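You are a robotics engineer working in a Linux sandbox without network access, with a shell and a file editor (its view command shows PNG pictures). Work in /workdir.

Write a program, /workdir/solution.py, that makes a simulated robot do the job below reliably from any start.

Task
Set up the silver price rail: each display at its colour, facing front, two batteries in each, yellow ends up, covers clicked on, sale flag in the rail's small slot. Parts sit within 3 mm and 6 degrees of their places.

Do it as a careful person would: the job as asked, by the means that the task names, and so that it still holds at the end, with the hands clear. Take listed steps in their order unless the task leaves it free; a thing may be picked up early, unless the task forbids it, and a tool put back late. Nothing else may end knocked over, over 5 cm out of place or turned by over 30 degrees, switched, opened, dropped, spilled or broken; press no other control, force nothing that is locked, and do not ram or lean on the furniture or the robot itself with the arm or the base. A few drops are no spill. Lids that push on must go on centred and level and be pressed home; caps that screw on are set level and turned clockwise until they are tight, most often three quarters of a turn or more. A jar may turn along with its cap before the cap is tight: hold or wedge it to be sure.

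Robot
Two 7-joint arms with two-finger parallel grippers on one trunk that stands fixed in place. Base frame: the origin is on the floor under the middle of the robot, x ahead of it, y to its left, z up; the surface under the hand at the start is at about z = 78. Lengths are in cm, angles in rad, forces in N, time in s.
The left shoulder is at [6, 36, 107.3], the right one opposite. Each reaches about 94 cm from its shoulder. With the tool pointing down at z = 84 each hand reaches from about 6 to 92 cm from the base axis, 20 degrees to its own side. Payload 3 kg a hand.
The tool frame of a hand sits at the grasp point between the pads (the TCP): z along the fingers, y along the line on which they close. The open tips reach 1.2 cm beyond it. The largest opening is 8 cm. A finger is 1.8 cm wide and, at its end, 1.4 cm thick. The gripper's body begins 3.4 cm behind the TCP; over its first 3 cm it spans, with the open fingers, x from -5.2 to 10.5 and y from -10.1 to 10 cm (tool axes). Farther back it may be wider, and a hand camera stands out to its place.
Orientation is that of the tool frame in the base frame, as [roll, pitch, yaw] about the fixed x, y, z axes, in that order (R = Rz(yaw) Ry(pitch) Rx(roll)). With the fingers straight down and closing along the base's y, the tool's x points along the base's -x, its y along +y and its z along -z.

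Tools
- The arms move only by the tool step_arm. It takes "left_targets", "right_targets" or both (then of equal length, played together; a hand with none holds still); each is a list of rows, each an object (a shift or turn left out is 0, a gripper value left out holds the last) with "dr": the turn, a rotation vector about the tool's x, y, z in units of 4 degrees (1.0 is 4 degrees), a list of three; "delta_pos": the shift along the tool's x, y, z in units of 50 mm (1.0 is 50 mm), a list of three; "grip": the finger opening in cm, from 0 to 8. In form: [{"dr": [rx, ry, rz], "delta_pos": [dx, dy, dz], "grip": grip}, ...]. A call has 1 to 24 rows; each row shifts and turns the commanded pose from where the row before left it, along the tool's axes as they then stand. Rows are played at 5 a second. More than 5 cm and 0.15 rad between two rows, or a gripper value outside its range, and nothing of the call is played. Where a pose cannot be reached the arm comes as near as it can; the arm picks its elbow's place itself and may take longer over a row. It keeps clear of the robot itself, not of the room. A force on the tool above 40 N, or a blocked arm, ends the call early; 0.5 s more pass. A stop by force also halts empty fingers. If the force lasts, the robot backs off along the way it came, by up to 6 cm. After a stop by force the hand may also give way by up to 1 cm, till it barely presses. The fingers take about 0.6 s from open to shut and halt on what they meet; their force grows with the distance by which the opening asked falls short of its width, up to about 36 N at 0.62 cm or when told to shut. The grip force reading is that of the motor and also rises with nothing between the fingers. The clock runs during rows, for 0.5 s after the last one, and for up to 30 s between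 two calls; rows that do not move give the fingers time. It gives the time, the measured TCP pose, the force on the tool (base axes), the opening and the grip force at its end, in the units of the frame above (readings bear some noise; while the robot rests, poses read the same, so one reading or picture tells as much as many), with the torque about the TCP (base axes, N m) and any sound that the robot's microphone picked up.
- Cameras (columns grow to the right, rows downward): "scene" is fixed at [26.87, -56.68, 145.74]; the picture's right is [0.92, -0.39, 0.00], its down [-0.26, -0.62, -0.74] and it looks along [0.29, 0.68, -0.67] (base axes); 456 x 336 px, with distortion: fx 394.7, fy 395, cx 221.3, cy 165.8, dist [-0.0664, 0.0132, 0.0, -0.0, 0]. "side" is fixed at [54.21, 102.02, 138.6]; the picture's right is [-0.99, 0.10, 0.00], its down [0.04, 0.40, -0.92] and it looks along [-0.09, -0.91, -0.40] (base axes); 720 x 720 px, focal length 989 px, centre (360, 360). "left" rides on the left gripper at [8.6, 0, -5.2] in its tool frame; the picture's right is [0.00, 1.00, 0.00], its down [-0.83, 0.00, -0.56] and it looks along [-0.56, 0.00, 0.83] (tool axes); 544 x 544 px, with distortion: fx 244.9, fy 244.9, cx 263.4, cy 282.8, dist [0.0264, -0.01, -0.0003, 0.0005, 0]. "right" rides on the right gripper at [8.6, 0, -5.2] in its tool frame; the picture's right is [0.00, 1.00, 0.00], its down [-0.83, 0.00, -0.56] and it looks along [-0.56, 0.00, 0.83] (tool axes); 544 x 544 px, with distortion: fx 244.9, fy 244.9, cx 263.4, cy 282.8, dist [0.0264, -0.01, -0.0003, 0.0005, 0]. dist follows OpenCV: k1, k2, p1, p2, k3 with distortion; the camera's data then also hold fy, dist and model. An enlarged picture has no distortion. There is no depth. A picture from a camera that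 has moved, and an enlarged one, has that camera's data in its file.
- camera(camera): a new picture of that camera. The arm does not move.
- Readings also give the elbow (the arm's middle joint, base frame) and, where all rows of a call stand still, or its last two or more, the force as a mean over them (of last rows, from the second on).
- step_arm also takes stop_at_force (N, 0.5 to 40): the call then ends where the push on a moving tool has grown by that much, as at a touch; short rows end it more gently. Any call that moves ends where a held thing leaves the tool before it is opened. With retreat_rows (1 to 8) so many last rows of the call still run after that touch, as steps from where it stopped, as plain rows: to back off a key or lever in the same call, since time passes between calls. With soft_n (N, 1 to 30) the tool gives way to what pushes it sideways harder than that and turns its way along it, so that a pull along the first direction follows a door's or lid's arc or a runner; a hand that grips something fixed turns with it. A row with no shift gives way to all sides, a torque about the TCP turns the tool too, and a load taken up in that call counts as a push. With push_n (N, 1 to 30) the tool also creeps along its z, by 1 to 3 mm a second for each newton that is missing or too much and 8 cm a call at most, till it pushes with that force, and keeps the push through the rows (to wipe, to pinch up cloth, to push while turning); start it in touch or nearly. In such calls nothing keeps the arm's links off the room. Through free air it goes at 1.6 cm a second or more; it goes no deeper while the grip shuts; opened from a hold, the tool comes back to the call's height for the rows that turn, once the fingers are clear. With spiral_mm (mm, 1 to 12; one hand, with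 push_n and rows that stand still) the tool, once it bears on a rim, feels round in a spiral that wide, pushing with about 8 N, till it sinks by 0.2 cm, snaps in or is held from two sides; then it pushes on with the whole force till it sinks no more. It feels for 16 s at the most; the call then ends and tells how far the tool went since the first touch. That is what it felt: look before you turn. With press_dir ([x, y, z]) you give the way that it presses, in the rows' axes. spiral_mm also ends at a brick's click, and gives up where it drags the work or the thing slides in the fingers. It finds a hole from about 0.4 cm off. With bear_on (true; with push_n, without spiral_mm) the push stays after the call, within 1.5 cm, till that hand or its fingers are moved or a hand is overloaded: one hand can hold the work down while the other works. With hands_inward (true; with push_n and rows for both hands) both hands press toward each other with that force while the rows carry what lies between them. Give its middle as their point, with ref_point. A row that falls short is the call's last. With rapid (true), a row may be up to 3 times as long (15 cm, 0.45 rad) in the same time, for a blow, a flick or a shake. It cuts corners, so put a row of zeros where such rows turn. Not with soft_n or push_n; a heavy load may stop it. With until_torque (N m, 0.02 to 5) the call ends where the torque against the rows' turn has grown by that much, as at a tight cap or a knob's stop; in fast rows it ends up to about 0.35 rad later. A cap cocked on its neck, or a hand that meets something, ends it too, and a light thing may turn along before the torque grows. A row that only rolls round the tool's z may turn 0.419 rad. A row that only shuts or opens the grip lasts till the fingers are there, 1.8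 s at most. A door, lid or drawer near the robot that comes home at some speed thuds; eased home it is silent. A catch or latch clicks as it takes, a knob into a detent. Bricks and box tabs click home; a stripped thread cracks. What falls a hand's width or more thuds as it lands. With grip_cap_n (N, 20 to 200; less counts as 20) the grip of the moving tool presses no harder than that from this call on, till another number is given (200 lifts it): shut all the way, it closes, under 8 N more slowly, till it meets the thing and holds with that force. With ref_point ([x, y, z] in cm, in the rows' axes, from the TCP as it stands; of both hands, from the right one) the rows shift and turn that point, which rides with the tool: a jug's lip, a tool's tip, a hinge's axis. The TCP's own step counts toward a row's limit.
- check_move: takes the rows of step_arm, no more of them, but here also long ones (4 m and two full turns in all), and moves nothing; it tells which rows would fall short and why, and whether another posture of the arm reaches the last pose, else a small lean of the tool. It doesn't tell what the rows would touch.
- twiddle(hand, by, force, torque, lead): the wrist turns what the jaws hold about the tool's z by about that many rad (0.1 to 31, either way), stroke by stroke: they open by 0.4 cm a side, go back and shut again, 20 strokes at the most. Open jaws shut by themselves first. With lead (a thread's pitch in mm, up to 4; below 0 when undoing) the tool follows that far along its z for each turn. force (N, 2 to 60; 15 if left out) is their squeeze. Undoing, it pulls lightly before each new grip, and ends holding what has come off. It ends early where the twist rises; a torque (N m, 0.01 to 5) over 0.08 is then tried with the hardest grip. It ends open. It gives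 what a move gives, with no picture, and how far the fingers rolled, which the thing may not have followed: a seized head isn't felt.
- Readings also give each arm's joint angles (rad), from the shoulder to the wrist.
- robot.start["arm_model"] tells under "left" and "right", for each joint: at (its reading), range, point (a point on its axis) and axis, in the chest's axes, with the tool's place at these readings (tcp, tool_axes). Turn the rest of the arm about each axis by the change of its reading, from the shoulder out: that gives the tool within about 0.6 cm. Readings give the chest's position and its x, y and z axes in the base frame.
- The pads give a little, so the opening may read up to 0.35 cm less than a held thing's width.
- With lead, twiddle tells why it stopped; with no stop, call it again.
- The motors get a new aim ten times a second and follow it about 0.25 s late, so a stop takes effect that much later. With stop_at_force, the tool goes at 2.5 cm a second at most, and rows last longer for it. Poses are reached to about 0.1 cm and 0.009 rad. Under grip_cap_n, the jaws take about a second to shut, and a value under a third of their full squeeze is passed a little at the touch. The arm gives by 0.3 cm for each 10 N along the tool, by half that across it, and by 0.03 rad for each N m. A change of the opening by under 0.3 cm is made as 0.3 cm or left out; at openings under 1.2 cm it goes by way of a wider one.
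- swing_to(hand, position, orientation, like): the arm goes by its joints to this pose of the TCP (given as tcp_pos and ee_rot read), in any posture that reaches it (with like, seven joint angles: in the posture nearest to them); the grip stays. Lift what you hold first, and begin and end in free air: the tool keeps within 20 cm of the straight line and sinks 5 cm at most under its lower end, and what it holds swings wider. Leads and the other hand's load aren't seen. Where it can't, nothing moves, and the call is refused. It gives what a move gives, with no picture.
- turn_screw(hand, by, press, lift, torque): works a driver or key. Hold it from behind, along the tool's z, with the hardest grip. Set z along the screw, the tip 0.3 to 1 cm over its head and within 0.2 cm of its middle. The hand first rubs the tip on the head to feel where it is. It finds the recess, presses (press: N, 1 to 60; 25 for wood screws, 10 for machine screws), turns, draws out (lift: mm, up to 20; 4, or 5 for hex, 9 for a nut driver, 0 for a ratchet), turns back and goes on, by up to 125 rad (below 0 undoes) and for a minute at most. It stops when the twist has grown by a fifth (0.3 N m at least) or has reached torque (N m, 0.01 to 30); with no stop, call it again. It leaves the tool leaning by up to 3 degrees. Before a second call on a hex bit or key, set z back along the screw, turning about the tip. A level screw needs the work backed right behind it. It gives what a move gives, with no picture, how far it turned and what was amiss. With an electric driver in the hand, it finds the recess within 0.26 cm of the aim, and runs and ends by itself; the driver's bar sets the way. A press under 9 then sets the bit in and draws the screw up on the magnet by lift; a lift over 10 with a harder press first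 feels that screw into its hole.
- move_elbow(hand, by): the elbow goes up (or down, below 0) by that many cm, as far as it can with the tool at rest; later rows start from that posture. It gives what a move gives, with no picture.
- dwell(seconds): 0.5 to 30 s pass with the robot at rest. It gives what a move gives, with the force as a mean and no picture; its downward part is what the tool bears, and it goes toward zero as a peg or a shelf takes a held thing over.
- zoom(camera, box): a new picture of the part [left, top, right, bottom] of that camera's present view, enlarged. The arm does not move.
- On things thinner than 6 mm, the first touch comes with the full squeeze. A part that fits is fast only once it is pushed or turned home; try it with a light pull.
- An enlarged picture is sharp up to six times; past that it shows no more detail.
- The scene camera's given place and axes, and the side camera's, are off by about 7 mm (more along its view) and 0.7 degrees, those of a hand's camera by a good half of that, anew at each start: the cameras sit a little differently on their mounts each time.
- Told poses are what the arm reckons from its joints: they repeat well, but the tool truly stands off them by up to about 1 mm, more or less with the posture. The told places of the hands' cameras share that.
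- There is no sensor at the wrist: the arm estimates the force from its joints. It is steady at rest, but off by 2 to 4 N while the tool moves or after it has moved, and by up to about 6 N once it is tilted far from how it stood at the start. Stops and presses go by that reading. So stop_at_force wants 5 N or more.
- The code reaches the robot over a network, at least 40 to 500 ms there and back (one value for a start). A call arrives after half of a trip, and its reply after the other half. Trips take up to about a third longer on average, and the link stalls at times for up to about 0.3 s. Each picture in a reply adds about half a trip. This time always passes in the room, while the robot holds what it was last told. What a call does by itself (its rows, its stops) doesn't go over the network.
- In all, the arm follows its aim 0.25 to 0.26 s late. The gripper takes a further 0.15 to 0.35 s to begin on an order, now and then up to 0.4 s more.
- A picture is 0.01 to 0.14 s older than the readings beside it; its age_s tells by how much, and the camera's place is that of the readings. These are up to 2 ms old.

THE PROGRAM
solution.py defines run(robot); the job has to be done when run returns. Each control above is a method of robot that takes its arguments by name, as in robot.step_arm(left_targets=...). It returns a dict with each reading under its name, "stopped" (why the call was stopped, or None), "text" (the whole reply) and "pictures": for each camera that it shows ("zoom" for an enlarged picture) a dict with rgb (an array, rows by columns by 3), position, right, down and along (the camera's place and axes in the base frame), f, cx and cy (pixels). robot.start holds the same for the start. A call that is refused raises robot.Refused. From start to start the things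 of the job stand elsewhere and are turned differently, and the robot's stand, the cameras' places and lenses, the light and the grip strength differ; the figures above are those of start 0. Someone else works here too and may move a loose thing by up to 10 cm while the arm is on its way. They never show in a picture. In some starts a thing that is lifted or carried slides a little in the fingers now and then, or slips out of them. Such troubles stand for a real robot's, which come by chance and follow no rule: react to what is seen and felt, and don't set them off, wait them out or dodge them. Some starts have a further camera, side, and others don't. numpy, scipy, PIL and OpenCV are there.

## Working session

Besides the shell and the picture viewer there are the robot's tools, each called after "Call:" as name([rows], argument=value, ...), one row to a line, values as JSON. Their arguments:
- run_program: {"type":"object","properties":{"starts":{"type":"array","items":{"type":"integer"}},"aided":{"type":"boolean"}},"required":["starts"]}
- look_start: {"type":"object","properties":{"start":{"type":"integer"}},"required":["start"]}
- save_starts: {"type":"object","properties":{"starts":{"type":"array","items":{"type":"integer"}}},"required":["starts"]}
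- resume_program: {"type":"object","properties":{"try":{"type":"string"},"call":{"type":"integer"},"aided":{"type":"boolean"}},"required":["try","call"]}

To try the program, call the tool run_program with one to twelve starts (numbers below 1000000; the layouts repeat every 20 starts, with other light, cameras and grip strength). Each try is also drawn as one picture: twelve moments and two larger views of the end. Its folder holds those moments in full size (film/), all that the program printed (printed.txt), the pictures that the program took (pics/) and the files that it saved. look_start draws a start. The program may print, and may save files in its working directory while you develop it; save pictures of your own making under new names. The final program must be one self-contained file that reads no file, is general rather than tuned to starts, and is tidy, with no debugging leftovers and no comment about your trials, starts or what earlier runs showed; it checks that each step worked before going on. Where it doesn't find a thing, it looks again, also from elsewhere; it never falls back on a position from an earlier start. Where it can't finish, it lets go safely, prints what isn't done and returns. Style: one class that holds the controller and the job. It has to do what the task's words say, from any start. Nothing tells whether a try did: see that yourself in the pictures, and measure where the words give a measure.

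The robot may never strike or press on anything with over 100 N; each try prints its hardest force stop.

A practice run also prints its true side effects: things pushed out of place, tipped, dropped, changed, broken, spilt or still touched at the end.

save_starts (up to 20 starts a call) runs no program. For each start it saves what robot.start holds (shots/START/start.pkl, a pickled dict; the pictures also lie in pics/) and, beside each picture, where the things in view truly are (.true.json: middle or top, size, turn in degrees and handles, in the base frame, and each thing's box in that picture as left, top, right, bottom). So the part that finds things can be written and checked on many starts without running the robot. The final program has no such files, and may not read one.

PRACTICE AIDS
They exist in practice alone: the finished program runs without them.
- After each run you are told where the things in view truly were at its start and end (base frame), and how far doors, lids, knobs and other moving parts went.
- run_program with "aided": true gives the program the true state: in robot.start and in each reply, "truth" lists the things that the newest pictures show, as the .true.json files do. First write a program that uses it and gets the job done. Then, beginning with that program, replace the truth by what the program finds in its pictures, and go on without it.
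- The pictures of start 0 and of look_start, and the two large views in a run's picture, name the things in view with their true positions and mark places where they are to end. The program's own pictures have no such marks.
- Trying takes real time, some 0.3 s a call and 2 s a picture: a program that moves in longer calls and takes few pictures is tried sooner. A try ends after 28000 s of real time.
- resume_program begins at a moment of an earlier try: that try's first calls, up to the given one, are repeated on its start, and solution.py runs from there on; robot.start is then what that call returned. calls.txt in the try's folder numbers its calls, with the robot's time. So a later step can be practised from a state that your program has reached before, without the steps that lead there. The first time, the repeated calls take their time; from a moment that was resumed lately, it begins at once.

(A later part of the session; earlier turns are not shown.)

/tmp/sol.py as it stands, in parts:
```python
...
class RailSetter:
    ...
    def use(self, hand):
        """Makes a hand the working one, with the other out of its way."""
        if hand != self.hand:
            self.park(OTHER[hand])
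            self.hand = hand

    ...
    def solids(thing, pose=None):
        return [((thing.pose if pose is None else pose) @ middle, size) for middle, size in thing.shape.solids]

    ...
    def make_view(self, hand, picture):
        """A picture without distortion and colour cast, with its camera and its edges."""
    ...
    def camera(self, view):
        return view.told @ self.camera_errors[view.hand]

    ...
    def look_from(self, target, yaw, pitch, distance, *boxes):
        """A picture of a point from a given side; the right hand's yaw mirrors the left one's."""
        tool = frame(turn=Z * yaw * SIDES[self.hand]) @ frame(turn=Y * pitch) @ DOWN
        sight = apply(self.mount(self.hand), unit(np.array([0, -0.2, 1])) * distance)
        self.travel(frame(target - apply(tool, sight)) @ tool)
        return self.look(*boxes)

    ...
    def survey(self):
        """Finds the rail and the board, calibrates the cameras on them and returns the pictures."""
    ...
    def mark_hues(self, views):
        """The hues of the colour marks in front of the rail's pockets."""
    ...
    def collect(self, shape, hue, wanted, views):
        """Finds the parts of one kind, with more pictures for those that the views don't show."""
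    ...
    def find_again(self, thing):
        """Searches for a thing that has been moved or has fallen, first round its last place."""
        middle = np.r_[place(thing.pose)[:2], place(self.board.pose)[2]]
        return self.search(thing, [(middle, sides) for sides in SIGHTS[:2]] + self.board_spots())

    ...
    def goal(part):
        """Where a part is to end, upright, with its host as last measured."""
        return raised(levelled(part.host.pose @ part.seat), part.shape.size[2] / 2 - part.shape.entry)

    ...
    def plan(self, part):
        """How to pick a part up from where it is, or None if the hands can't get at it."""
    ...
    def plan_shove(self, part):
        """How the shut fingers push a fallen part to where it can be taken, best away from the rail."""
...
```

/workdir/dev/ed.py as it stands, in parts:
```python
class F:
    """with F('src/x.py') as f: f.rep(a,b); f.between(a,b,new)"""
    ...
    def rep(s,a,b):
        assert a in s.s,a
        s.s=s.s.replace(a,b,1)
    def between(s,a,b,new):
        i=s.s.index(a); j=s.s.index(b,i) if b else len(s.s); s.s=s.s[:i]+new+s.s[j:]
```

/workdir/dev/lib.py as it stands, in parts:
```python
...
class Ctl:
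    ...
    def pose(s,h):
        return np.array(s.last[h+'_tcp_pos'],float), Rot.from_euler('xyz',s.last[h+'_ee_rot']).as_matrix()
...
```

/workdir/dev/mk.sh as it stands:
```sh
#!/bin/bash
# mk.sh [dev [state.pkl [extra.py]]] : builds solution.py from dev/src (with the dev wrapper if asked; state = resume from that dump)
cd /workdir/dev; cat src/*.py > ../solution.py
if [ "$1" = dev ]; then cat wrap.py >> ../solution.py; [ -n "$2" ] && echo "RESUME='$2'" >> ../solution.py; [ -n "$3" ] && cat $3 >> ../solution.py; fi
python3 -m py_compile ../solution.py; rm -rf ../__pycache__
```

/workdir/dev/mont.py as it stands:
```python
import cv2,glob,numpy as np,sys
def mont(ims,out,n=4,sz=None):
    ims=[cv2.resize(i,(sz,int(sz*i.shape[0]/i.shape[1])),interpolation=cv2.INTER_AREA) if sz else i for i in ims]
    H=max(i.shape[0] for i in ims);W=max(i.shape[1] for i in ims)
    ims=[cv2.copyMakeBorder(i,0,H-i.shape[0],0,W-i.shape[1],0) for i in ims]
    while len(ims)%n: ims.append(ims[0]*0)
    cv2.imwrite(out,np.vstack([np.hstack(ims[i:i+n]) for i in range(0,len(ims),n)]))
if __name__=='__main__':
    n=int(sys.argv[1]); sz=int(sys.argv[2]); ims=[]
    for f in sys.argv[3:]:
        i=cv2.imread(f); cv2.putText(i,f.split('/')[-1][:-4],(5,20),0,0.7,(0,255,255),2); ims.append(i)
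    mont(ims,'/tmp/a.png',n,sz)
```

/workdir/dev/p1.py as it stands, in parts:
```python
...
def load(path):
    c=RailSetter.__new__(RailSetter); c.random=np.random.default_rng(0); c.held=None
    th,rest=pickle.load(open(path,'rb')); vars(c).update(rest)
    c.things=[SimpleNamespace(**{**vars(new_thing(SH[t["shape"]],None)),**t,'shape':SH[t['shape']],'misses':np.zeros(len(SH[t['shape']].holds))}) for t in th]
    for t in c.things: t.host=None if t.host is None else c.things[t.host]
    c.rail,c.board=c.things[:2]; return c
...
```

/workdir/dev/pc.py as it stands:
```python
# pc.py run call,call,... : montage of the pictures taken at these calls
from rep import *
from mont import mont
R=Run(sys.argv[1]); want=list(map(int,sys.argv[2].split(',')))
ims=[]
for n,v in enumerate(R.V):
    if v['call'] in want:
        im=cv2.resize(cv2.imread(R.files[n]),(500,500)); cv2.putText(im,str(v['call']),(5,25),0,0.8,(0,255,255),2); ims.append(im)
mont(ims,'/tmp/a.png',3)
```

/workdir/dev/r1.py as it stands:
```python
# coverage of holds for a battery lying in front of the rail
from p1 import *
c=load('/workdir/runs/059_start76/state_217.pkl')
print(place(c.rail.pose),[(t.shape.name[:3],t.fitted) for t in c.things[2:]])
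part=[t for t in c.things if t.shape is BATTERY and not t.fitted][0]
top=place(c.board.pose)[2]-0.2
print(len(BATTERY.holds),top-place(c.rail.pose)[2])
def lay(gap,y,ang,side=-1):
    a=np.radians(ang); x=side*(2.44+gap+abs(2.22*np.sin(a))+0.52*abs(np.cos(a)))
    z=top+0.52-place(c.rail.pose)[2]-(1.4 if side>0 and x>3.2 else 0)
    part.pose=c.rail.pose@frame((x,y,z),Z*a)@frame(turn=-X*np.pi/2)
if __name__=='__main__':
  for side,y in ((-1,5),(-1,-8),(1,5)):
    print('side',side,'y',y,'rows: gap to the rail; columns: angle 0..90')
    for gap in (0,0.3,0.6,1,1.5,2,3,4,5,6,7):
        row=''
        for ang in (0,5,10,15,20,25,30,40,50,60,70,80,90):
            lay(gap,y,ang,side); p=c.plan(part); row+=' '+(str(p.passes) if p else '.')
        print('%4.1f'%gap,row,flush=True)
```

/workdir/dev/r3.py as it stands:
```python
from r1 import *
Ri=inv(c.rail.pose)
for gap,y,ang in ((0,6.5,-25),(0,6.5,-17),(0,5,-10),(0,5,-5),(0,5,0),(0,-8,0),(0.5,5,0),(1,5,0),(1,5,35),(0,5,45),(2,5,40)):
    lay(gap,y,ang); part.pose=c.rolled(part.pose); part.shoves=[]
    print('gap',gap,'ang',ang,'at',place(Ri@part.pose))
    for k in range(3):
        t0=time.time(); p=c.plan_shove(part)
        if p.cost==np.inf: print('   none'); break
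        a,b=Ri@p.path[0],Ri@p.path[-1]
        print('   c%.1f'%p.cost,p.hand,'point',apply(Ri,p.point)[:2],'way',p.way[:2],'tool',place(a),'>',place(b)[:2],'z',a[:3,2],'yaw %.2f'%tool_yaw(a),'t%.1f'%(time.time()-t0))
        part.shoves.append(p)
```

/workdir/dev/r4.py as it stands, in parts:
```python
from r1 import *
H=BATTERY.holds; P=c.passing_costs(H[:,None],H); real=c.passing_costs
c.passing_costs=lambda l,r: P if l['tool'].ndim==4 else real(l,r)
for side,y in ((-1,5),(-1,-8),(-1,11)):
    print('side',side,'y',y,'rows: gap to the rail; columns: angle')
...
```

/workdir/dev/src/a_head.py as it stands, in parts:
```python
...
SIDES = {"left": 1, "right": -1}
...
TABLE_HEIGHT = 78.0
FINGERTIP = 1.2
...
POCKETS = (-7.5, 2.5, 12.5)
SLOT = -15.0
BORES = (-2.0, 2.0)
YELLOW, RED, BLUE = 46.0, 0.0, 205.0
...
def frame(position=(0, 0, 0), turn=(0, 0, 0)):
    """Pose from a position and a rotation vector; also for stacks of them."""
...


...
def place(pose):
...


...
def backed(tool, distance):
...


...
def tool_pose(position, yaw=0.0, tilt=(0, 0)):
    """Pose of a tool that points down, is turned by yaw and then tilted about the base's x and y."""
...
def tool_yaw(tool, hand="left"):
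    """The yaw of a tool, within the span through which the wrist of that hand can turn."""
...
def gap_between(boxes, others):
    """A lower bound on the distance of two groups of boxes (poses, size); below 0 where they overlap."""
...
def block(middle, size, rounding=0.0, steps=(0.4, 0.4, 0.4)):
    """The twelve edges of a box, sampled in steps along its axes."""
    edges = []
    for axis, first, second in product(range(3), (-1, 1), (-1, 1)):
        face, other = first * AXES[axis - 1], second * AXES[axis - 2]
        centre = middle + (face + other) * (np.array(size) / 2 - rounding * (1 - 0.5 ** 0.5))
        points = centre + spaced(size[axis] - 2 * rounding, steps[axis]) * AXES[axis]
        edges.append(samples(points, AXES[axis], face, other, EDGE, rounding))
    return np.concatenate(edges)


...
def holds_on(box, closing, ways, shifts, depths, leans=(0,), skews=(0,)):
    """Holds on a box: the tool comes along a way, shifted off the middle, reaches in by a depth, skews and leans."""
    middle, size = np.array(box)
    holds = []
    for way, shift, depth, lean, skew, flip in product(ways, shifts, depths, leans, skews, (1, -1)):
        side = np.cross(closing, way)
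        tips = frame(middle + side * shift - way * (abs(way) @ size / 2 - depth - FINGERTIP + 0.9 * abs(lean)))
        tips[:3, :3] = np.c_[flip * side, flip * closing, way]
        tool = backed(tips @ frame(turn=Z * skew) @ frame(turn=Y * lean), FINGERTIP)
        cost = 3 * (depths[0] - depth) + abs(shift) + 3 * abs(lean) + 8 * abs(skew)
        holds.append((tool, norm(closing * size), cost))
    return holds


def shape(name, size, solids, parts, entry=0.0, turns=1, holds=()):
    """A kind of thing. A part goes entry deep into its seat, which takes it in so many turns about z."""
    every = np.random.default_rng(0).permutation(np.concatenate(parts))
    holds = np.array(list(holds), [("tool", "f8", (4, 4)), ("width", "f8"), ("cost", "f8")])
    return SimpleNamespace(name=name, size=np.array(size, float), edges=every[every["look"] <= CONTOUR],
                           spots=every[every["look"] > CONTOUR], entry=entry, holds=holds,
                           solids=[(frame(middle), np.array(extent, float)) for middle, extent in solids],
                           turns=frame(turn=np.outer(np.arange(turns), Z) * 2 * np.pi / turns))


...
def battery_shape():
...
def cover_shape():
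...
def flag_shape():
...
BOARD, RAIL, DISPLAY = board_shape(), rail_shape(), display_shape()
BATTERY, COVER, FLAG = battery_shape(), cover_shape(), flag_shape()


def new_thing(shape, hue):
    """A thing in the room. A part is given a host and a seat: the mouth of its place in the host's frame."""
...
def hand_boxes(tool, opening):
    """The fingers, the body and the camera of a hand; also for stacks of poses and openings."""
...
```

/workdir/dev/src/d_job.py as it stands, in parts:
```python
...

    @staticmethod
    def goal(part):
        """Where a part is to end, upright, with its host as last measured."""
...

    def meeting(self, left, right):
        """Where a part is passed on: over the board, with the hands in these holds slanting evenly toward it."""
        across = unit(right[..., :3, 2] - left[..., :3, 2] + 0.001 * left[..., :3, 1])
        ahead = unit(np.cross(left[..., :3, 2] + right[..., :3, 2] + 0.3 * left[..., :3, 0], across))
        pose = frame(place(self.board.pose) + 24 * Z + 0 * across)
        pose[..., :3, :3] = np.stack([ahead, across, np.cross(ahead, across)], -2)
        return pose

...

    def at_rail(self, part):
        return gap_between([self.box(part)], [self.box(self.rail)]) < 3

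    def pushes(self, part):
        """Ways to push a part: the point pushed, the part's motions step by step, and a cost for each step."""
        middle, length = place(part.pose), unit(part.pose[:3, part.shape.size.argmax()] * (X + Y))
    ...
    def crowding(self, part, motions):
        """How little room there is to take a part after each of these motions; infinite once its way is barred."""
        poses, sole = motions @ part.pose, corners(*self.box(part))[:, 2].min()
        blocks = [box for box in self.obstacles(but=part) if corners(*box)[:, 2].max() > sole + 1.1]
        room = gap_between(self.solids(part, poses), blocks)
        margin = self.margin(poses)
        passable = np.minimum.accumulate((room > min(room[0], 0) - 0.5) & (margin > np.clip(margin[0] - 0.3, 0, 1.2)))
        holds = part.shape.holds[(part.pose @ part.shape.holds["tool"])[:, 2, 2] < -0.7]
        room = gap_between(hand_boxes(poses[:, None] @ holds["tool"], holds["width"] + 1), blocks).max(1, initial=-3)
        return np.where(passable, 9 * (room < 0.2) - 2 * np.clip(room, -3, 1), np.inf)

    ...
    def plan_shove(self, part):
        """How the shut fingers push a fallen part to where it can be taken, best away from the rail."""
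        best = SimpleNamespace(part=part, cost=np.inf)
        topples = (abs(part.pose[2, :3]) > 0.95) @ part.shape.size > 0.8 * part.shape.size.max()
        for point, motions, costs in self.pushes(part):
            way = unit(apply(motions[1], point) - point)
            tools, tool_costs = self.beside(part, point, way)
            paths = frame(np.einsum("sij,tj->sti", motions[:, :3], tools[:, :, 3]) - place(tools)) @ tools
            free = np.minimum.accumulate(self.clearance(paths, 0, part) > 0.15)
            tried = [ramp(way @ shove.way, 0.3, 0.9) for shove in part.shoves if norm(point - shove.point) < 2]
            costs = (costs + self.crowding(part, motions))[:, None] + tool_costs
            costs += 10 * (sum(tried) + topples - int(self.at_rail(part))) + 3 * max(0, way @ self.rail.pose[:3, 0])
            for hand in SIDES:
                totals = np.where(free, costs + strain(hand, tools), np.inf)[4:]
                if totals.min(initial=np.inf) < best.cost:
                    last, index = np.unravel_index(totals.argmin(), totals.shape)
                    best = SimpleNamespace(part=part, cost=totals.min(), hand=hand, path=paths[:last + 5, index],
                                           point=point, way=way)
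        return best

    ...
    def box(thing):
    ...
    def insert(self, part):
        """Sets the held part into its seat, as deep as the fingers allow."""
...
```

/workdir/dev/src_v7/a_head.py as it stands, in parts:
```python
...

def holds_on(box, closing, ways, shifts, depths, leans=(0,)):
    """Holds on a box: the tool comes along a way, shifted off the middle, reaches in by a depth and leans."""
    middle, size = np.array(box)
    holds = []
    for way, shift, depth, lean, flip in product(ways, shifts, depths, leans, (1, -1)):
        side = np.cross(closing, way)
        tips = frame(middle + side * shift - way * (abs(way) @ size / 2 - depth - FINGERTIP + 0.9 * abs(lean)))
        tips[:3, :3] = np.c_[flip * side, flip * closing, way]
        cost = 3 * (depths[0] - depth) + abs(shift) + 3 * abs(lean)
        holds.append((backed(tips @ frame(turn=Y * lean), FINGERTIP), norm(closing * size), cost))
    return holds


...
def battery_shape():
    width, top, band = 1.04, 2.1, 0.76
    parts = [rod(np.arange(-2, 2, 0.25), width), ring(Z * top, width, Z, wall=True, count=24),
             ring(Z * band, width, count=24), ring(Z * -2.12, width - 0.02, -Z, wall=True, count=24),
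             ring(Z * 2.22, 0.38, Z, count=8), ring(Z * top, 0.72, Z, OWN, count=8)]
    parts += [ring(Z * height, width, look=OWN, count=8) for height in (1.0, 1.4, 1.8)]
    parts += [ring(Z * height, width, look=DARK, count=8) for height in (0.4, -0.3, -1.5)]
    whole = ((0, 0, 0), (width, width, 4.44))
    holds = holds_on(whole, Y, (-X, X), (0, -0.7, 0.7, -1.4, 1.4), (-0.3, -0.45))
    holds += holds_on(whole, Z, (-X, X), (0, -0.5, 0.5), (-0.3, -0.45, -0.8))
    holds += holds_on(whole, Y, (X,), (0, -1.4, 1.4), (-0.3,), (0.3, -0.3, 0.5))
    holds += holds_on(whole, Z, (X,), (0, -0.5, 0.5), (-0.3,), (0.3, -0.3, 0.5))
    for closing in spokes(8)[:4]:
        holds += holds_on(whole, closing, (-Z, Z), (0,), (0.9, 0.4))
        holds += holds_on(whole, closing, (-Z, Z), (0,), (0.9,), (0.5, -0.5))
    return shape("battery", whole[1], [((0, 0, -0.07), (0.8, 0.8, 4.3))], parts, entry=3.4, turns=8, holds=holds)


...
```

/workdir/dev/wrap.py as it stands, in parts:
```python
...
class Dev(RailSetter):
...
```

```bash
cd /workdir/dev; cat > r5.py <<'E'
from r1 import *
zt=top-place(c.rail.pose)[2]
for y in (4.5,-2.5):
  for lean in (0.12,0.16,0.2,0.25,0.3):
    print('y',y,'lean',lean)
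    for dyaw in (0,0.05,0.1):
        row=[]
        for x in np.arange(-3.4,-4.6,-0.15):
            t=c.rail.pose@backed(tool_pose((x,y,zt+0.14+0.9*lean),np.pi+dyaw)@frame(turn=Y*lean),FINGERTIP)
            b=hand_boxes(t,5.44)
            w=min((float(gap_between([bb],c.solids(o))),k,o.shape.name[0]) for k,bb in enumerate(b) for o in c.things if o is not part and o is not c.board)
            row.append('%5.2f/%-2d%s'%w)
        print('  %.2f'%dyaw,*row)
print(np.arange(-3.4,-4.6,-0.15),t[:3,2],t[:3,0])
E
python3 r5.py
```

```text
[67.41 10.93 80.91] [('dis', np.True_), ('dis', np.True_), ('dis', np.True_), ('sal', np.True_), ('bat', np.True_), ('bat', False), ('bat', np.True_), ('bat', np.True_), ('bat', False), ('bat', np.True_), ('cov', False), ('cov', False), ('cov', False)]
224 -1.6628837959930252
y 4.5 lean 0.12
  0.00 -0.59/8 b -0.58/8 b -0.56/8 b -0.54/8 b -0.52/8 b -0.51/8 b -0.49/8 b -0.47/8 b
  0.05 -0.60/8 b -0.58/8 b -0.56/8 b -0.54/8 b -0.52/8 b -0.51/8 b -0.49/8 b -0.47/8 b
  0.10 -0.60/8 b -0.58/8 b -0.56/8 b -0.54/8 b -0.53/8 b -0.51/8 b -0.49/8 b -0.47/8 b
y 4.5 lean 0.16
  0.00 -0.39/8 b -0.37/8 b -0.34/8 b -0.32/8 b -0.30/8 b -0.27/8 b -0.25/8 b -0.23/8 b
  0.05 -0.39/8 b -0.37/8 b -0.35/8 b -0.32/8 b -0.30/8 b -0.27/8 b -0.25/8 b -0.23/8 b
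  0.10 -0.39/8 b -0.37/8 b -0.35/8 b -0.32/8 b -0.30/8 b -0.28/8 b -0.25/8 b -0.23/8 b
y 4.5 lean 0.2
  0.00 -0.18/8 b -0.15/8 b -0.12/8 b -0.09/8 b -0.06/8 b -0.03/8 b -0.11/10d -0.26/10d
  0.05 -0.18/8 b -0.15/8 b -0.12/8 b -0.09/8 b -0.06/8 b -0.06/10d -0.21/10d -0.35/10d
  0.10 -0.33/2 r -0.18/2 r -0.12/8 b -0.09/8 b -0.06/8 b -0.14/10d -0.29/10d -0.44/10d
y 4.5 lean 0.25
  0.00  0.09/2 r  0.15/8 b  0.18/10d  0.03/10d -0.12/10d -0.26/10d -0.26/10d -0.41/10d
  0.05 -0.12/2 r  0.03/2 r  0.08/10d -0.06/10d -0.21/10d -0.26/10d -0.34/10d -0.49/10d
  0.10 -0.32/2 r -0.17/2 r -0.02/2 r -0.15/10d -0.26/10d -0.26/10d -0.41/10d -0.55/10d
y 4.5 lean 0.3
  0.00  0.10/2 r  0.04/10d -0.03/10b -0.17/10b -0.31/10b -0.46/10b -0.60/10b -0.74/10b
  0.05 -0.11/2 r  0.03/10d -0.07/10d -0.22/10d -0.36/10d -0.50/10d -0.60/10b -0.74/10b
  0.10 -0.31/2 r -0.16/2 r -0.14/10d -0.28/10d -0.42/10d -0.57/10d -0.58/10b -0.72/10b
y -2.5 lean 0.12
  0.00  0.07/0 r  0.22/0 r  0.37/0 r  0.42/7 s  0.42/7 s  0.42/7 s  0.40/10d  0.25/10d
  0.05 -0.16/3 r -0.01/3 r  0.14/3 r  0.29/3 r  0.25/10d  0.11/10d -0.04/10d -0.19/10d
  0.10 -0.45/3 r -0.30/3 r -0.15/5 d -0.11/5 d -0.18/10d -0.32/10d -0.47/10d -0.62/10d
y -2.5 lean 0.16
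  0.00  0.07/0 r  0.22/0 r  0.37/2 r  0.42/7 s  0.42/7 s  0.29/10d  0.14/10d -0.01/10d
  0.05 -0.14/2 r  0.01/2 r  0.16/2 r  0.14/10d -0.01/10d -0.16/10d -0.30/10d -0.45/10d
  0.10 -0.35/3 r -0.20/3 r -0.14/10d -0.29/10d -0.44/10d -0.58/10d -0.73/10d -0.84/10d
y -2.5 lean 0.2
  0.00  0.08/2 r  0.23/2 r  0.38/2 r  0.33/10d  0.18/10d  0.03/10d -0.11/10d -0.26/10d
  0.05 -0.13/2 r  0.02/2 r  0.04/10d -0.11/10d -0.26/10d -0.40/10d -0.55/10d -0.57/10d
  0.10 -0.33/2 r -0.24/10d -0.39/10d -0.54/10d -0.57/10d -0.62/10d -0.77/10d -0.92/10d
y -2.5 lean 0.25
  0.00  0.09/0 r  0.24/0 r  0.18/10d  0.03/10d -0.12/10d -0.26/10d -0.29/10d -0.41/10d
  0.05 -0.12/2 r -0.11/10d -0.26/10d -0.26/10d -0.39/10d -0.54/10d -0.68/10d -0.76/10d
  0.10 -0.32/2 r -0.36/10d -0.51/10d -0.65/10d -0.80/10d -0.86/10d -0.86/10d -0.86/10d
y -2.5 lean 0.3
  0.00  0.10/0 r  0.04/10d  0.01/10d -0.14/10d -0.28/10d -0.42/10d -0.49/10d -0.49/10d
  0.05 -0.12/10d -0.26/10d -0.41/10d -0.55/10d -0.57/10d -0.57/10d -0.57/10d -0.57/10d
  0.10 -0.52/10d -0.57/10d -0.57/10d -0.57/10d -0.57/10d -0.57/10d -0.57/10d -0.57/10d
[-3.4  -3.55 -3.7  -3.85 -4.   -4.15 -4.3  -4.45] [ 0.29  0.03 -0.96] [0.95 0.1  0.3 ]
```

```bash
cd /workdir/dev; cp src_v7/a_head.py src/a_head.py; cat > /tmp/e.py <<'E'
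import sys; sys.path.insert(0,'/workdir/dev')
from ed import F
with F('src/a_head.py') as f:
    f.rep('''def holds_on(box, closing, ways, shifts, depths, leans=(0,)):
    """Holds on a box: the tool comes along a way, shifted off the middle, reaches in by a depth and leans."""
''','''def holds_on(box, closing, ways, shifts, depths, leans=(0,), slack=0.0):
    """Holds on a box: the tool comes along a way, shifted off the middle, reaches in by a depth and leans.

    The jaws still catch the thing where their tips are off by the slack.
    """
''')
    f.rep('norm(closing * size), cost))','norm(closing * size), slack, cost))')
    f.rep('''("width", "f8"), ("cost", "f8")])''','''("width", "f8"), ("slack", "f8"), ("cost", "f8")])''')
    f.rep('''    holds += holds_on(whole, Z, (X,), (0, -0.5, 0.5), (-0.3,), (0.3, -0.3, 0.5))
''','''    holds += holds_on(whole, Z, (X,), (0, -0.5, 0.5), (-0.3,), (0.3, -0.3, 0.5))
    holds += holds_on(whole, Z, (X,), (0,), (-0.3,), (0.25,), slack=1.15)
''')
    f.rep('''BATTERY, COVER, FLAG = battery_shape(), cover_shape(), flag_shape()
''','''BATTERY, COVER, FLAG = battery_shape(), cover_shape(), flag_shape()
# In the rail's frame: the one pose in which the fingers reach the foot of the rail, the camera behind the displays.
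LANE = backed(tool_pose((-3.56, 0, -1.1), np.pi) @ frame(turn=Y * 0.25), FINGERTIP)
''')
with F('src/d_job.py') as f:
    f.between('''    @staticmethod
    def grasp_pose(''','    def meeting(','''    def hold_poses(self, poses, holds):
        """The tool in holds on a part in these poses; it keeps to the lane at the rail where the slack allows."""
        tools = poses @ holds["tool"]
        lane = self.rail.pose @ frame(place(inv(self.rail.pose) @ tools) * Y) @ LANE
        misses = [norm(place((tools - lane) @ frame((0, y, FINGERTIP))), axis=-1) for y in (-2.2, 2.2)]
        return np.where((np.maximum(*misses) < holds["slack"])[..., None, None], lane, tools)

    def grasp_pose(self, part, hold):
        """The tool at its place on the part; straight down where it would lean only a little."""
        tool = self.hold_poses(part.pose, hold)
        return tool_pose(place(tool), tool_yaw(tool)) if tool[2, 2] < -0.995 else tool

''')
    f.rep('''        room = gap_between(hand_boxes(poses[:, None] @ holds["tool"], holds["width"] + 1), blocks).max(1, initial=-3)
        return np.where(passable, 9 * (room < 0.2)''','''        boxes = hand_boxes(self.hold_poses(poses[:, None], holds), holds["width"] + 1)
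        room = gap_between(boxes, blocks).max(1, initial=-3)
        return np.where(passable, 9 * (room < 0.18)''')
    f.rep('''    def at_rail(self, part):
        return gap_between([self.box(part)], [self.box(self.rail)]) < 3
''','''    def at_rail(self, part):
        """Tells whether a part lies close to the stretch of the rail that takes the displays."""
        stretch = self.rail.pose @ frame(Y * POCKETS[1]), np.array([RAIL.size[0], 22, RAIL.size[2]])
        return bool(gap_between([self.box(part)], [stretch]) < 3)
''')
    f.rep('10 * (sum(tried) + topples - int(self.at_rail(part))) + 3','10 * (sum(tried) + topples) - 18 * self.at_rail(part) + 3')
E
python3 /tmp/e.py; sed -i 's/^top=place(c.board.pose)\[2\]-0.2/top=place(c.rail.pose)[2]-1.5/' r1.py; sed -i 's/for side,y in ((-1,5),(-1,-8),(-1,11))/for side,y in ((-1,5),(-1,-8))/' r4.py; python3 r4.py; sed -i 's/^for gap,y,ang in .*/for gap,y,ang in ((0,6.5,-25),(0,5,35),(0,5,45),(0,5,-55),(1,5,25),(1,5,35),(2,5,40)):/; s/range(3)/range(2)/' r3.py; python3 r3.py
```

```text
[67.41 10.93 80.91] [('dis', np.True_), ('dis', np.True_), ('dis', np.True_), ('sal', np.True_), ('bat', np.True_), ('bat', False), ('bat', np.True_), ('bat', np.True_), ('bat', False), ('bat', np.True_), ('cov', False), ('cov', False), ('cov', False)]
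178 -1.5
side -1 y 5 rows: gap to the rail; columns: angle
     -50 -40 -30 -25 -20 -15 -10  -5   0   5  10  15  20  25  30  40  50  60  70  90
 0.0   .   .   .   .  r3  r3  r3  r3  r3  r3  r3  r3  r3   .   .   .   .   .  l2  l2
 0.1   .   .   .   .  r3  r3  r3  r3  r3  r3  r3  r3  r3   .   .   .   .  r3  l2  l2
 0.3   .   .   .   .   .  r3  r3  r3  r3  r3  r3  r3   .   .   .   .   .  r3  l2  l2
 0.6   .   .   .   .   .  r3  r3  r3  r3  r3  r3  r3   .   .   .   .   .  r3  l2  l2
 1.0   .   .   .  r3  r3  r3  r3  r3  r3  r3   .   .   .  r3   .   .   .  l2  l2  l2
 1.5   .   .  r3  r3  r3  r3  r3  r3  r3  r3  r3  r3  r3  r3   .   .   .  l2  l2  l2
 2.0  r1   .  r3  r3  r3  r3  r3  r3  r3  r3  r3  r3  r3  r3  r3   .  r3  l2  l2  l2
 3.0  r1   .  r3  r3  r3  l2  l2  l2  l2  l2  l2  l2  r3  r3  r3  r3  l2  l2  l2  l2
side -1 y -8 rows: gap to the rail; columns: angle
     -50 -40 -30 -25 -20 -15 -10  -5   0   5  10  15  20  25  30  40  50  60  70  90
 0.0   .   .   .   .  r3  r3  r3  r3  r3  r3  r3  r3  r3   .   .   .   .   .  l2  l2
 0.1   .   .   .   .  r3  r3  r3  r3  r3  r3  r3  r3  r3   .   .   .   .  r3  l2  l2
 0.3   .   .   .   .   .  r3  r3  r3  r3  r3  r3  r3   .   .   .   .   .  r3  l2  l2
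 0.6   .   .   .   .  r3  r3  r3  r3  r3  r3  r3  r3  r3   .   .   .   .  r3  l2  l2
 1.0   .   .   .  r3  r3  r3  r3  r3  r3  r3  r3  r3  r3   .   .   .   .  l2  l2  l2
 1.5   .   .  r3  r3  r3  r3  r3  r3  r3  r3  r3  r3  r3  r3   .   .   .  l2  l2  l2
 2.0  r1   .  r3  r3  r3  r3  r3  r3  r3  r3  r3  r3  r3  r3  r3   .  r3  l2  l2  l2
 3.0  r1   .  r3  r3  l2  l2  l2  l2  r3  r3  r3  r3  r3  r3  r3  r3  l2  l2  l2  l2
[67.41 10.93 80.91] [('dis', np.True_), ('dis', np.True_), ('dis', np.True_), ('sal', np.True_), ('bat', np.True_), ('bat', False), ('bat', np.True_), ('bat', np.True_), ('bat', False), ('bat', np.True_), ('cov', False), ('cov', False), ('cov', False)]
178 -1.5
gap 0 ang -25 at [-3.85  6.5  -0.98]
   c-14.3 left point [-4.56  4.97] way [ 0.93 -0.38] tool [-6.86  5.76  0.33] > [-5.99  4.57] z [ 0.3  -0.   -0.96] yaw 0.00 t5.4
   c-4.3 left point [-4.56  4.97] way [ 0.93 -0.38] tool [-6.86  5.76  0.33] > [-5.99  4.57] z [ 0.3  -0.   -0.96] yaw 0.00 t5.4
gap 0 ang 35 at [-4.14  5.   -0.98]
   c-14.5 left point [-5.11  6.38] way [0.85 0.53] tool [-7.49  5.11  0.33] > [-6.86  6.54] z [ 0.3  -0.   -0.96] yaw 0.00 t5.9
   c-8.5 right point [-4.14  5.  ] way [-0.  1.] tool [-3.89  1.1   0.33] > [-3.89 14.4 ] z [ 0.3  -0.   -0.96] yaw -3.14 t5.8
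gap 0 ang 45 at [-4.38  5.   -0.98]
   c-15.7 left point [-5.57  6.19] way [0.74 0.67] tool [-7.35  4.58  0.09] > [-6.81  6.28] z [-0. -0. -1.] yaw 0.00 t6.2
   c-7.6 left point [-4.38  5.  ] way [-0.  1.] tool [-5.33  2.3   0.33] > [-5.33 14.9 ] z [ 0.3  -0.   -0.96] yaw 0.00 t6.2
gap 0 ang -55 at [-4.56  5.   -0.98]
   c-17.3 left point [-5.94  4.03] way [-0.53  0.85] tool [-5.52  1.68  0.33] > [-6.88  2.64] z [ 0.3  -0.   -0.96] yaw 0.00 t5.7
   c-15.9 left point [-5.94  4.03] way [ 0.61 -0.79] tool [-7.41  5.93  0.09] > [-6.84  3.52] z [-0. -0. -1.] yaw 0.00 t5.7
gap 1 ang 25 at [-4.85  5.   -0.98]
   c-15.3 left point [-5.56  6.53] way [0.93 0.38] tool [-7.51  5.74  0.09] > [-6.67  6.8 ] z [-0. -0. -1.] yaw 0.00 t5.4
   c-15.1 left point [-4.85  5.  ] way [ 0. -1.] tool [-5.2   8.9   0.33] > [-5.2  6.1] z [ 0.3  -0.   -0.96] yaw 0.00 t5.4
gap 1 ang 35 at [-5.14  5.   -0.98]
   c-15.7 left point [-6.11  6.38] way [0.85 0.53] tool [-7.89  5.27  0.09] > [-6.76  6.93] z [-0. -0. -1.] yaw 0.00 t5.6
   c-15.4 left point [-6.11  6.38] way [-0.79 -0.61] tool [-4.26  8.22  0.42] > [-6.56  7.74] z [ 0.43 -0.   -0.9 ] yaw -3.14 t5.3
gap 2 ang 40 at [-6.27  5.   -0.98]
   c-18.6 left point [-7.35  6.29] way [-0.73 -0.68] tool [-5.51  8.33  0.33] > [-7.08  8.09] z [ 0.3  -0.   -0.96] yaw 0.00 t5.7
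   c-17.1 left point [-7.35  6.29] way [0.8 0.6] tool [-9.26  4.84  0.09] > [-8.78  6.19] z [-0. -0. -1.] yaw 0.00 t5.6
```

```bash
cd /workdir/dev
cat > adopt.py <<'E'
# harness: takes over a clean try in which the displays and five batteries are fitted
def rail_views(s):
    for h in SIDES:
        s.use(h); s.make_view(h,s.robot.camera(camera=h)['pictures'][h])
    yield s.look_from(np.array([60,5,TABLE_HEIGHT]),0,0,40)
def take_stock(s):
    views=s.survey(); hues=s.mark_hues(views); views=[views[i] for i in (0,5,1,6)]
    def add(shape,hue,host,mouth):
        t=new_thing(shape,hue); t.host,t.seat=host,frame(mouth); t.pose=s.goal(t); t.fitted=True; s.things.append(t); return t
    D=[add(DISPLAY,h,s.rail,(0,y,1.5)) for h,y in zip(hues,POCKETS)]
    B=[add(BATTERY,YELLOW,d,(0,y,3.4)) for d in D for y in BORES]
    B[-1].fitted=False; B[-1].pose=s.rail.pose@frame((-4,7,-1)); s.find_again(B[-1])
    C=s.collect(COVER,None,3,views); F=s.collect(FLAG,RED,1,views)
    C.sort(key=lambda p:place(p.pose)[1])
    for c,d in zip(C,D): c.host,c.seat=d,frame((0,0,4.4))
    F[0].host,F[0].seat=s.rail,frame((0,SLOT,1.5)); print(*s.ev); s.ev.clear()
    return D,B,C,F
Dev.rail_views,Dev.take_stock=rail_views,take_stock
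E
./mk.sh dev "" adopt.py
```

```text
(no output)
```

Call:
resume_program(try="060_start304", call=233, aided=true)

```text
start 304: the program ran to its end; ended at 880 s after 253 calls; force stops 0; side effects: none; picture: runs/061_start304/film.png
truly, at the start (base frame, cm): price display middle [53.5, 9.1, 82.0], turned -90.0 degrees; battery middle [53.0, -11.0, 81.9], turned -90.0 degrees; battery middle [53.0, -15.5, 81.9], turned -90.0 degrees; price display middle [53.5, -2.3, 82.0], turned -90.0 degrees; battery middle [53.0, -20.0, 81.9], turned -90.0 degrees; battery middle [48.0, -11.0, 81.9], turned -90.0 degrees; price display middle [53.5, 20.5, 82.0], turned -90.0 degrees; battery middle [48.0, -15.5, 81.9], turned -90.0 degrees; battery middle [48.0, -20.0, 81.9], turned -90.0 degrees; sale flag middle [61.8, -18.5, 83.6], turned -90.0 degrees; battery cover middle [47.5, 9.1, 80.4], turned -90.0 degrees; battery cover middle [47.5, -2.3, 80.4], turned -90.0 degrees; battery cover middle [46.3, 18.7, 80.4], turned 44.0 degrees; sample cup middle [79.0, 20.5, 80.9], turned -90.0 degrees; price rail middle [62.5, 6.0, 80.9], turned -90.0 degrees; delivery note middle [74.4, -15.0, 78.0], turned -95.0 degrees
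truly, at the end (base frame, cm): price display middle [62.5, 18.5, 84.4], turned -90.0 degrees; battery middle [62.5, 16.5, 86.6], turned -90.0 degrees; battery middle [62.5, 6.5, 86.6], turned -44.0 degrees; price display middle [62.5, 8.5, 84.4], turned -90.0 degrees; battery middle [62.5, -3.5, 86.6], turned -45.0 degrees; battery middle [62.5, 20.5, 86.6], turned -35.0 degrees; price display middle [62.5, -1.5, 84.4], turned -90.0 degrees; battery middle [62.5, 10.6, 86.6], turned -55.0 degrees; battery middle [62.5, 0.4, 86.6], turned -45.0 degrees; sale flag middle [62.5, -9.0, 85.8], turned -90.0 degrees; battery cover middle [62.5, 8.5, 88.2], turned -90.0 degrees; battery cover middle [62.5, -1.5, 88.2], turned -90.0 degrees; battery cover middle [62.5, 18.5, 88.2], turned 90.0 degrees
truly, parts that move: right bench drawer slides from 0 (shut) to 380 (open) mm: 0 at the start, 0 to 0 on the way, 0 at the end; spray bottle trigger turns from 0 (shut) to 20 (open) degrees: -0 at the start, -0 to -0 on the way, -0 at the end
swing_to@26 refind@32 [-4.   7.8 -1.1] up-0.0
bL0- shove@46 c-14.3 [-7.   7.1]>[-6.1  5.9] l z-0.96 refind@46 [-4.   7.8 -1. ] up-0.0; bL0- shove@60 c-14.4 [-7.  7.]>[-6.1  5.8] l z-0.96 refind@68 [-4.   7.8 -1. ] up-0.0; bL1 pass@90 ok pass@103 ok pass@116 ok; cL1; cL1; cL1; sR1; The price rail is set up.
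real 1424 cpu 88 pics 81
```

```bash
cd /workdir; grep -n "FIT" runs/061_start304/log.txt | head -8 | cut -c1-220; awk '/step 6[0-9] /||/step 8[0-9] /||/step 9[0-9] /||/M[0-9]+ battery.*\[(8[0-9]|9[0-9])/' runs/061_start304/log.txt | cut -c1-200 | sed 's/ q \[[^]]*\]//' ; cd dev; python3 pc.py 061_start304 73,75,84,86,90,95
```

```text
57:FIT battery [58.53 13.93 79.75] call 46 None
67:FIT END False 0 ['shove@46 c-14.3 [-7.   7.1]>[-6.1  5.9] l z-0.96', 'swing_to@48', 'refind@46 [-4.   7.8 -1. ] up-0.0']
68:FIT battery [58.54 13.89 79.78] call 60 None
84:FIT END False 0 ['shove@60 c-14.4 [-7.  7.]>[-6.1  5.8] l z-0.96', 'refind@68 [-4.   7.8 -1. ] up-0.0']
85:FIT battery [58.58 13.88 79.78] call 80 r passes 2 at [-1.01  0.3   0.  ] way [ 0.97 -0.25  0.  ] cl [ 0.  0. -1.] c 0.8
160:FIT END True 1 ['pass@90 ok', 'pass@103 ok', 'pass@116 ok']
161:FIT cover [47.45 -2.23 80.19] call 146 l passes 0 at [0.  0.  0.8] way [ 0.  0. -1.] cl [1. 0. 0.] c 0.0
196:FIT END True 1 []
  step 61 l 24 [52.3, 13.02, 91.61] F [1.4, -1.2, 1.1] w 0.0  
  step 62 l 19 [54.6, 13.13, 83.91] F [1.0, -1.7, 0.7] w 0.0  
  step 63 l 9 [55.51, 13.16, 81.24] F [0.2, -1.4, 1.6] w 0.0  
  step 64 l 1 [55.73, 12.77, 81.1] F [0.0, -1.1, 1.5] w 0.0  
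  step 65 l 1 [55.9, 12.54, 81.22] F [0.1, -0.7, -0.1] w 0.0  
  step 66 l 1 [56.19, 12.12, 81.19] F [-2.0, -1.7, 2.7] w 0.0  
  step 67 l 1 [56.39, 11.92, 81.24] F [-1.3, -0.8, 3.3] w 0.0  
  step 68 l 3 [53.21, 11.94, 91.48] F [1.7, -1.1, -1.5] w 0.0  
  step 69 l 5 [63.15, 12.7, 101.8] F [0.4, 0.9, 0.8] w 0.0  
  step 81 l 3 [58.52, 14.03, 102.07] F [0.4, -0.5, 0.9] w 0.0  
  step 82 l 24 [36.15, 46.03, 109.98] F [1.3, -0.4, -0.2] w 0.0  
  step 83 r 24 [53.77, 7.27, 93.4] F [-1.6, -1.3, 1.0] w 6.4  
  step 84 r 3 [55.98, 13.84, 91.26] F [-0.2, -0.3, 1.3] w 6.4  
   M30 battery  [85] r 0.86 moved [ 0.11  0.2   0.08 -0.05 -0.3  -0.01] err [ 0.1   0.18 -0.04  0.   90.29 90.  ] 
  step 86 r 3 [58.32, 14.11, 82.45] F [-1.8, -0.9, 1.2] w 6.4  
   M31 battery  [87] r 0.63 moved [ 0.01 -0.03 -0.    0.32 -0.14  0.17] err [ 0.1   0.15 -0.04  0.   89.94 90.  ] 
  step 88 r 7 [58.66, 14.03, 80.89] F [-0.2, -0.3, 1.9] w 6.4  
  step 89 r 1 [58.65, 14.01, 80.88] F [-1.1, -0.2, 0.8] w 4.27  
  step 90 r 8 [55.93, 13.97, 91.61] F [-0.4, 0.8, -0.6] w 4.27  
   M32 battery HELD [91] r 0.89 moved [ 0.02  0.02  0.01  0.18 -0.24 -0.52] err [ 0.11  0.14 -0.11  0.   89.57 90.  ] [-0.18 -0.07  1.  ]
  step 92 r 23 [55.13, 0.43, 103.41] F [-3.6, 2.4, 0.3] w 4.27  
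  step 93 l 22 [57.24, 22.19, 104.84] F [-3.8, -0.5, -0.7] w 2.2  
  step 94 l 4 [56.12, 9.19, 103.64] F [-2.1, -0.1, -1.5] w 2.2  
   M33 battery  [95] r 0.85 moved [-0.02 -0.18 -0.03  0.3  -0.3   0.19] err [  0.    -0.03  -0.11   0.   148.25 148.  ] 
  step 96 l 2 [55.71, 3.6, 103.03] F [-1.9, 1.3, -1.5] w 2.2  
   M34 battery  [97] r 0.82 moved [-0.01 -0.06  0.01 -0.07 -0.03 -0.04] err [ -0.01  -0.09  -0.1    0.   148.23 148.  ] 
  step 98 l 7 [55.58, 2.01, 102.96] F [-2.4, 1.0, -0.5] w 2.2  
  step 99 l 1 [55.62, 2.05, 102.95] F [-3.3, 1.8, -0.9] w 0.91  
```

View /workdir/runs/061_start304/film.png

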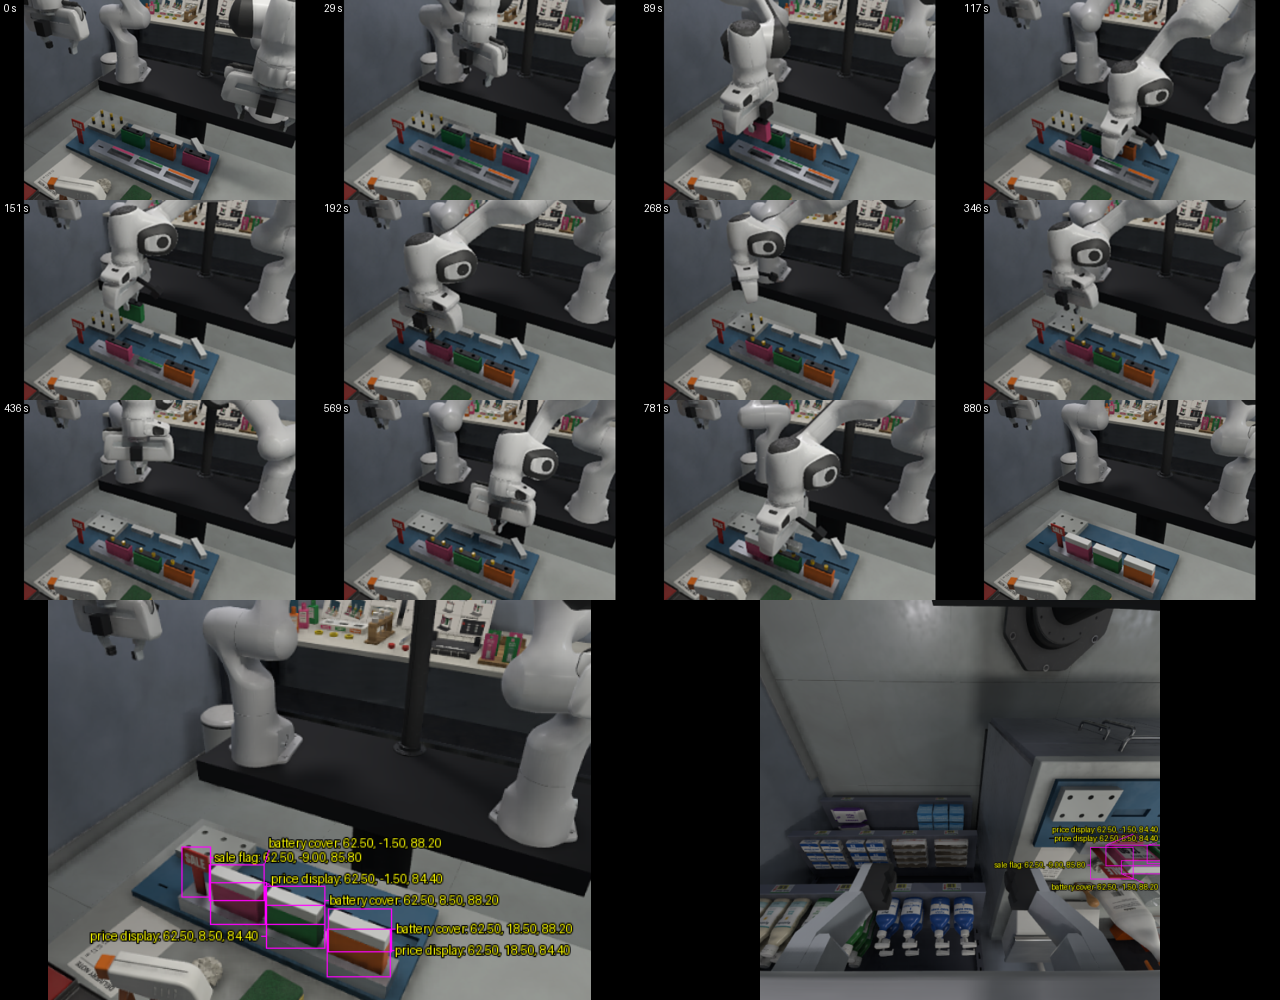

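```bash
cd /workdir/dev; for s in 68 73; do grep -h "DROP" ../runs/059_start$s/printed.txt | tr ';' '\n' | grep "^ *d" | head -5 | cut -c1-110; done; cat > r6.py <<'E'
from p1 import *
import glob
for run,calls in (('059_start68',None),('059_start73',None),('056_start53',None)):
    fs=sorted(glob.glob(f'/workdir/runs/{run}/state_*'),key=lambda f:int(f.split('_')[-1][:-4])); last=None; n=0
    for f in fs:
        c=load(f); Ri=inv(c.rail.pose)
        for t in c.things:
            if t.shape is DISPLAY and not t.fitted and 0.2<abs(t.pose[2,2])<0.95 and c.at_rail(t):
                key=(tuple(place(t.pose).round(0)),sum(o.fitted for o in c.things if o.shape is DISPLAY))
                if key==last: continue
                last=key; n+=1
                if n not in (1,2,3,7,8): continue
                t.shoves=[]; pl=c.plan(t); p=c.plan_shove(t)
                print(run,f.split('_')[-1],place(Ri@t.pose),'up %.2f'%t.pose[2,2],'fitted',[round(place(Ri@o.pose)[1]) for o in c.things if o.shape is DISPLAY and o.fitted],'plan',bool(pl),end=' ')
                if p.cost==np.inf: print('none'); continue
                a,b=Ri@p.path[0],Ri@p.path[-1]; print('c%.1f'%p.cost,p.hand[0],place(a),'>',place(b)[:2],'z',a[:3,2],'yaw %.2f'%tool_yaw(a),flush=True)
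E
python3 r6.py
```

```text
dL1
 dL1
 dL0- DROP@75 [-5. -1. 15.] refind@76 [-3.7 -2.9  1.7] up0.8
 dL0- shove@356 c29.7 [-4.7  4.9]>[-4.7  2.1] l z-0.96 refind@366 [-3.9 -4.4  1.6] up0.8
 dL0- shove@378 c29.7 [-4.6  3.4]>[-4.7  0.6] l z-0.96 refind@386 [-4.1 -6.   1.5] up0.7
dL0- DROP@33 [-7.  6. 14.] refind@34 [-4.7  7.3  1.3] up0.6
 dL1
 dL1
 dL0- shove@388 c4.1 [-5.5 -0.5]>[-5.6  9.3] l z-0.96 refind@396 [-4.8 15.7  1.2] up0.6
 dL0- shove@408 c2.8 [-5.7  7.9]>[-5.7 10.7] l z-0.96 refind@416 [-4.7 17.   1.2] up0.6
059_start68 88.pkl [-3.74 -2.9   1.74] up 0.79 fitted [-7, 13] plan False c-16.4 r [ 2.27 -0.38  3.11] > [-1.23 -0.38] z [-0. -0. -1.] yaw 1.57
059_start68 378.pkl [-3.91 -4.43  1.62] up 0.76 fitted [-7, 13] plan False c-1.7 r [ 2.48 -1.56  3.35] > [-0.32 -1.56] z [-0.   -0.3  -0.96] yaw 1.57
059_start68 398.pkl [-4.13 -5.99  1.51] up 0.70 fitted [-7, 13] plan False c-4.2 l [-4.38  1.81  0.42] > [-4.42 -0.99] z [ 0.3   0.   -0.96] yaw -0.00
059_start68 493.pkl [-4.66 16.14  1.2 ] up 0.59 fitted [-7, 13] plan False c-16.7 l [ 0.43 19.01  3.35] > [-2.37 19.01] z [-0.   -0.3  -0.96] yaw 1.57
059_start68 513.pkl [-5.1  14.54  1.14] up 0.56 fitted [-7, 13] plan False c-16.5 l [-5.46  6.74  0.42] > [-5.46  9.54] z [ 0.3   0.   -0.96] yaw -0.00
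059_start73 48.pkl [-4.67  7.27  1.25] up 0.59 fitted [] plan False c-13.9 l [-4.39 -0.53  0.46] > [-4.4   2.27] z [ 0.3  -0.   -0.96] yaw 0.00
059_start73 72.pkl [-4.61  7.31  1.24] up 0.59 fitted [3] plan False c-0.5 r [-4.37 15.11  0.45] > [-4.37  8.81] z [ 0.3  -0.   -0.96] yaw 0.00
059_start73 96.pkl [-4.64  7.28  1.13] up 0.59 fitted [3, 12] plan False c-13.4 l [-5.55 -0.52  0.33] > [-5.61 10.68] z [ 0.3   0.   -0.96] yaw -0.00
059_start73 468.pkl [-4.99 13.32  1.12] up 0.54 fitted [2, 12] plan False c-16.2 l [-5.34  5.52  0.41] > [-5.34  9.02] z [ 0.3  -0.   -0.96] yaw 0.00
059_start73 488.pkl [-4.96 15.47  1.11] up 0.54 fitted [2, 12] plan False c-16.8 l [ 0.14 18.35  3.34] > [-2.66 18.35] z [ 0.   -0.3  -0.96] yaw 1.57
056_start53 159.pkl [-3.7  -2.25  1.97] up 0.82 fitted [-7, 12] plan True c-18.1 r [2.31 0.27 3.11] > [-1.19  0.27] z [ 0.  0. -1.] yaw 1.57
056_start53 185.pkl [-3.82 -0.67  1.87] up 0.77 fitted [-7, 12] plan False c-18.5 r [ 2.48 -0.67  3.11] > [-1.02 -0.67] z [ 0.  0. -1.] yaw 1.57
056_start53 209.pkl [-3.97 -2.22  1.69] up 0.73 fitted [-7, 12] plan False c-11.5 r [-4.49  5.58  0.54] > [-4.49 -9.12] z [ 0.44  0.   -0.9 ] yaw -3.14
```

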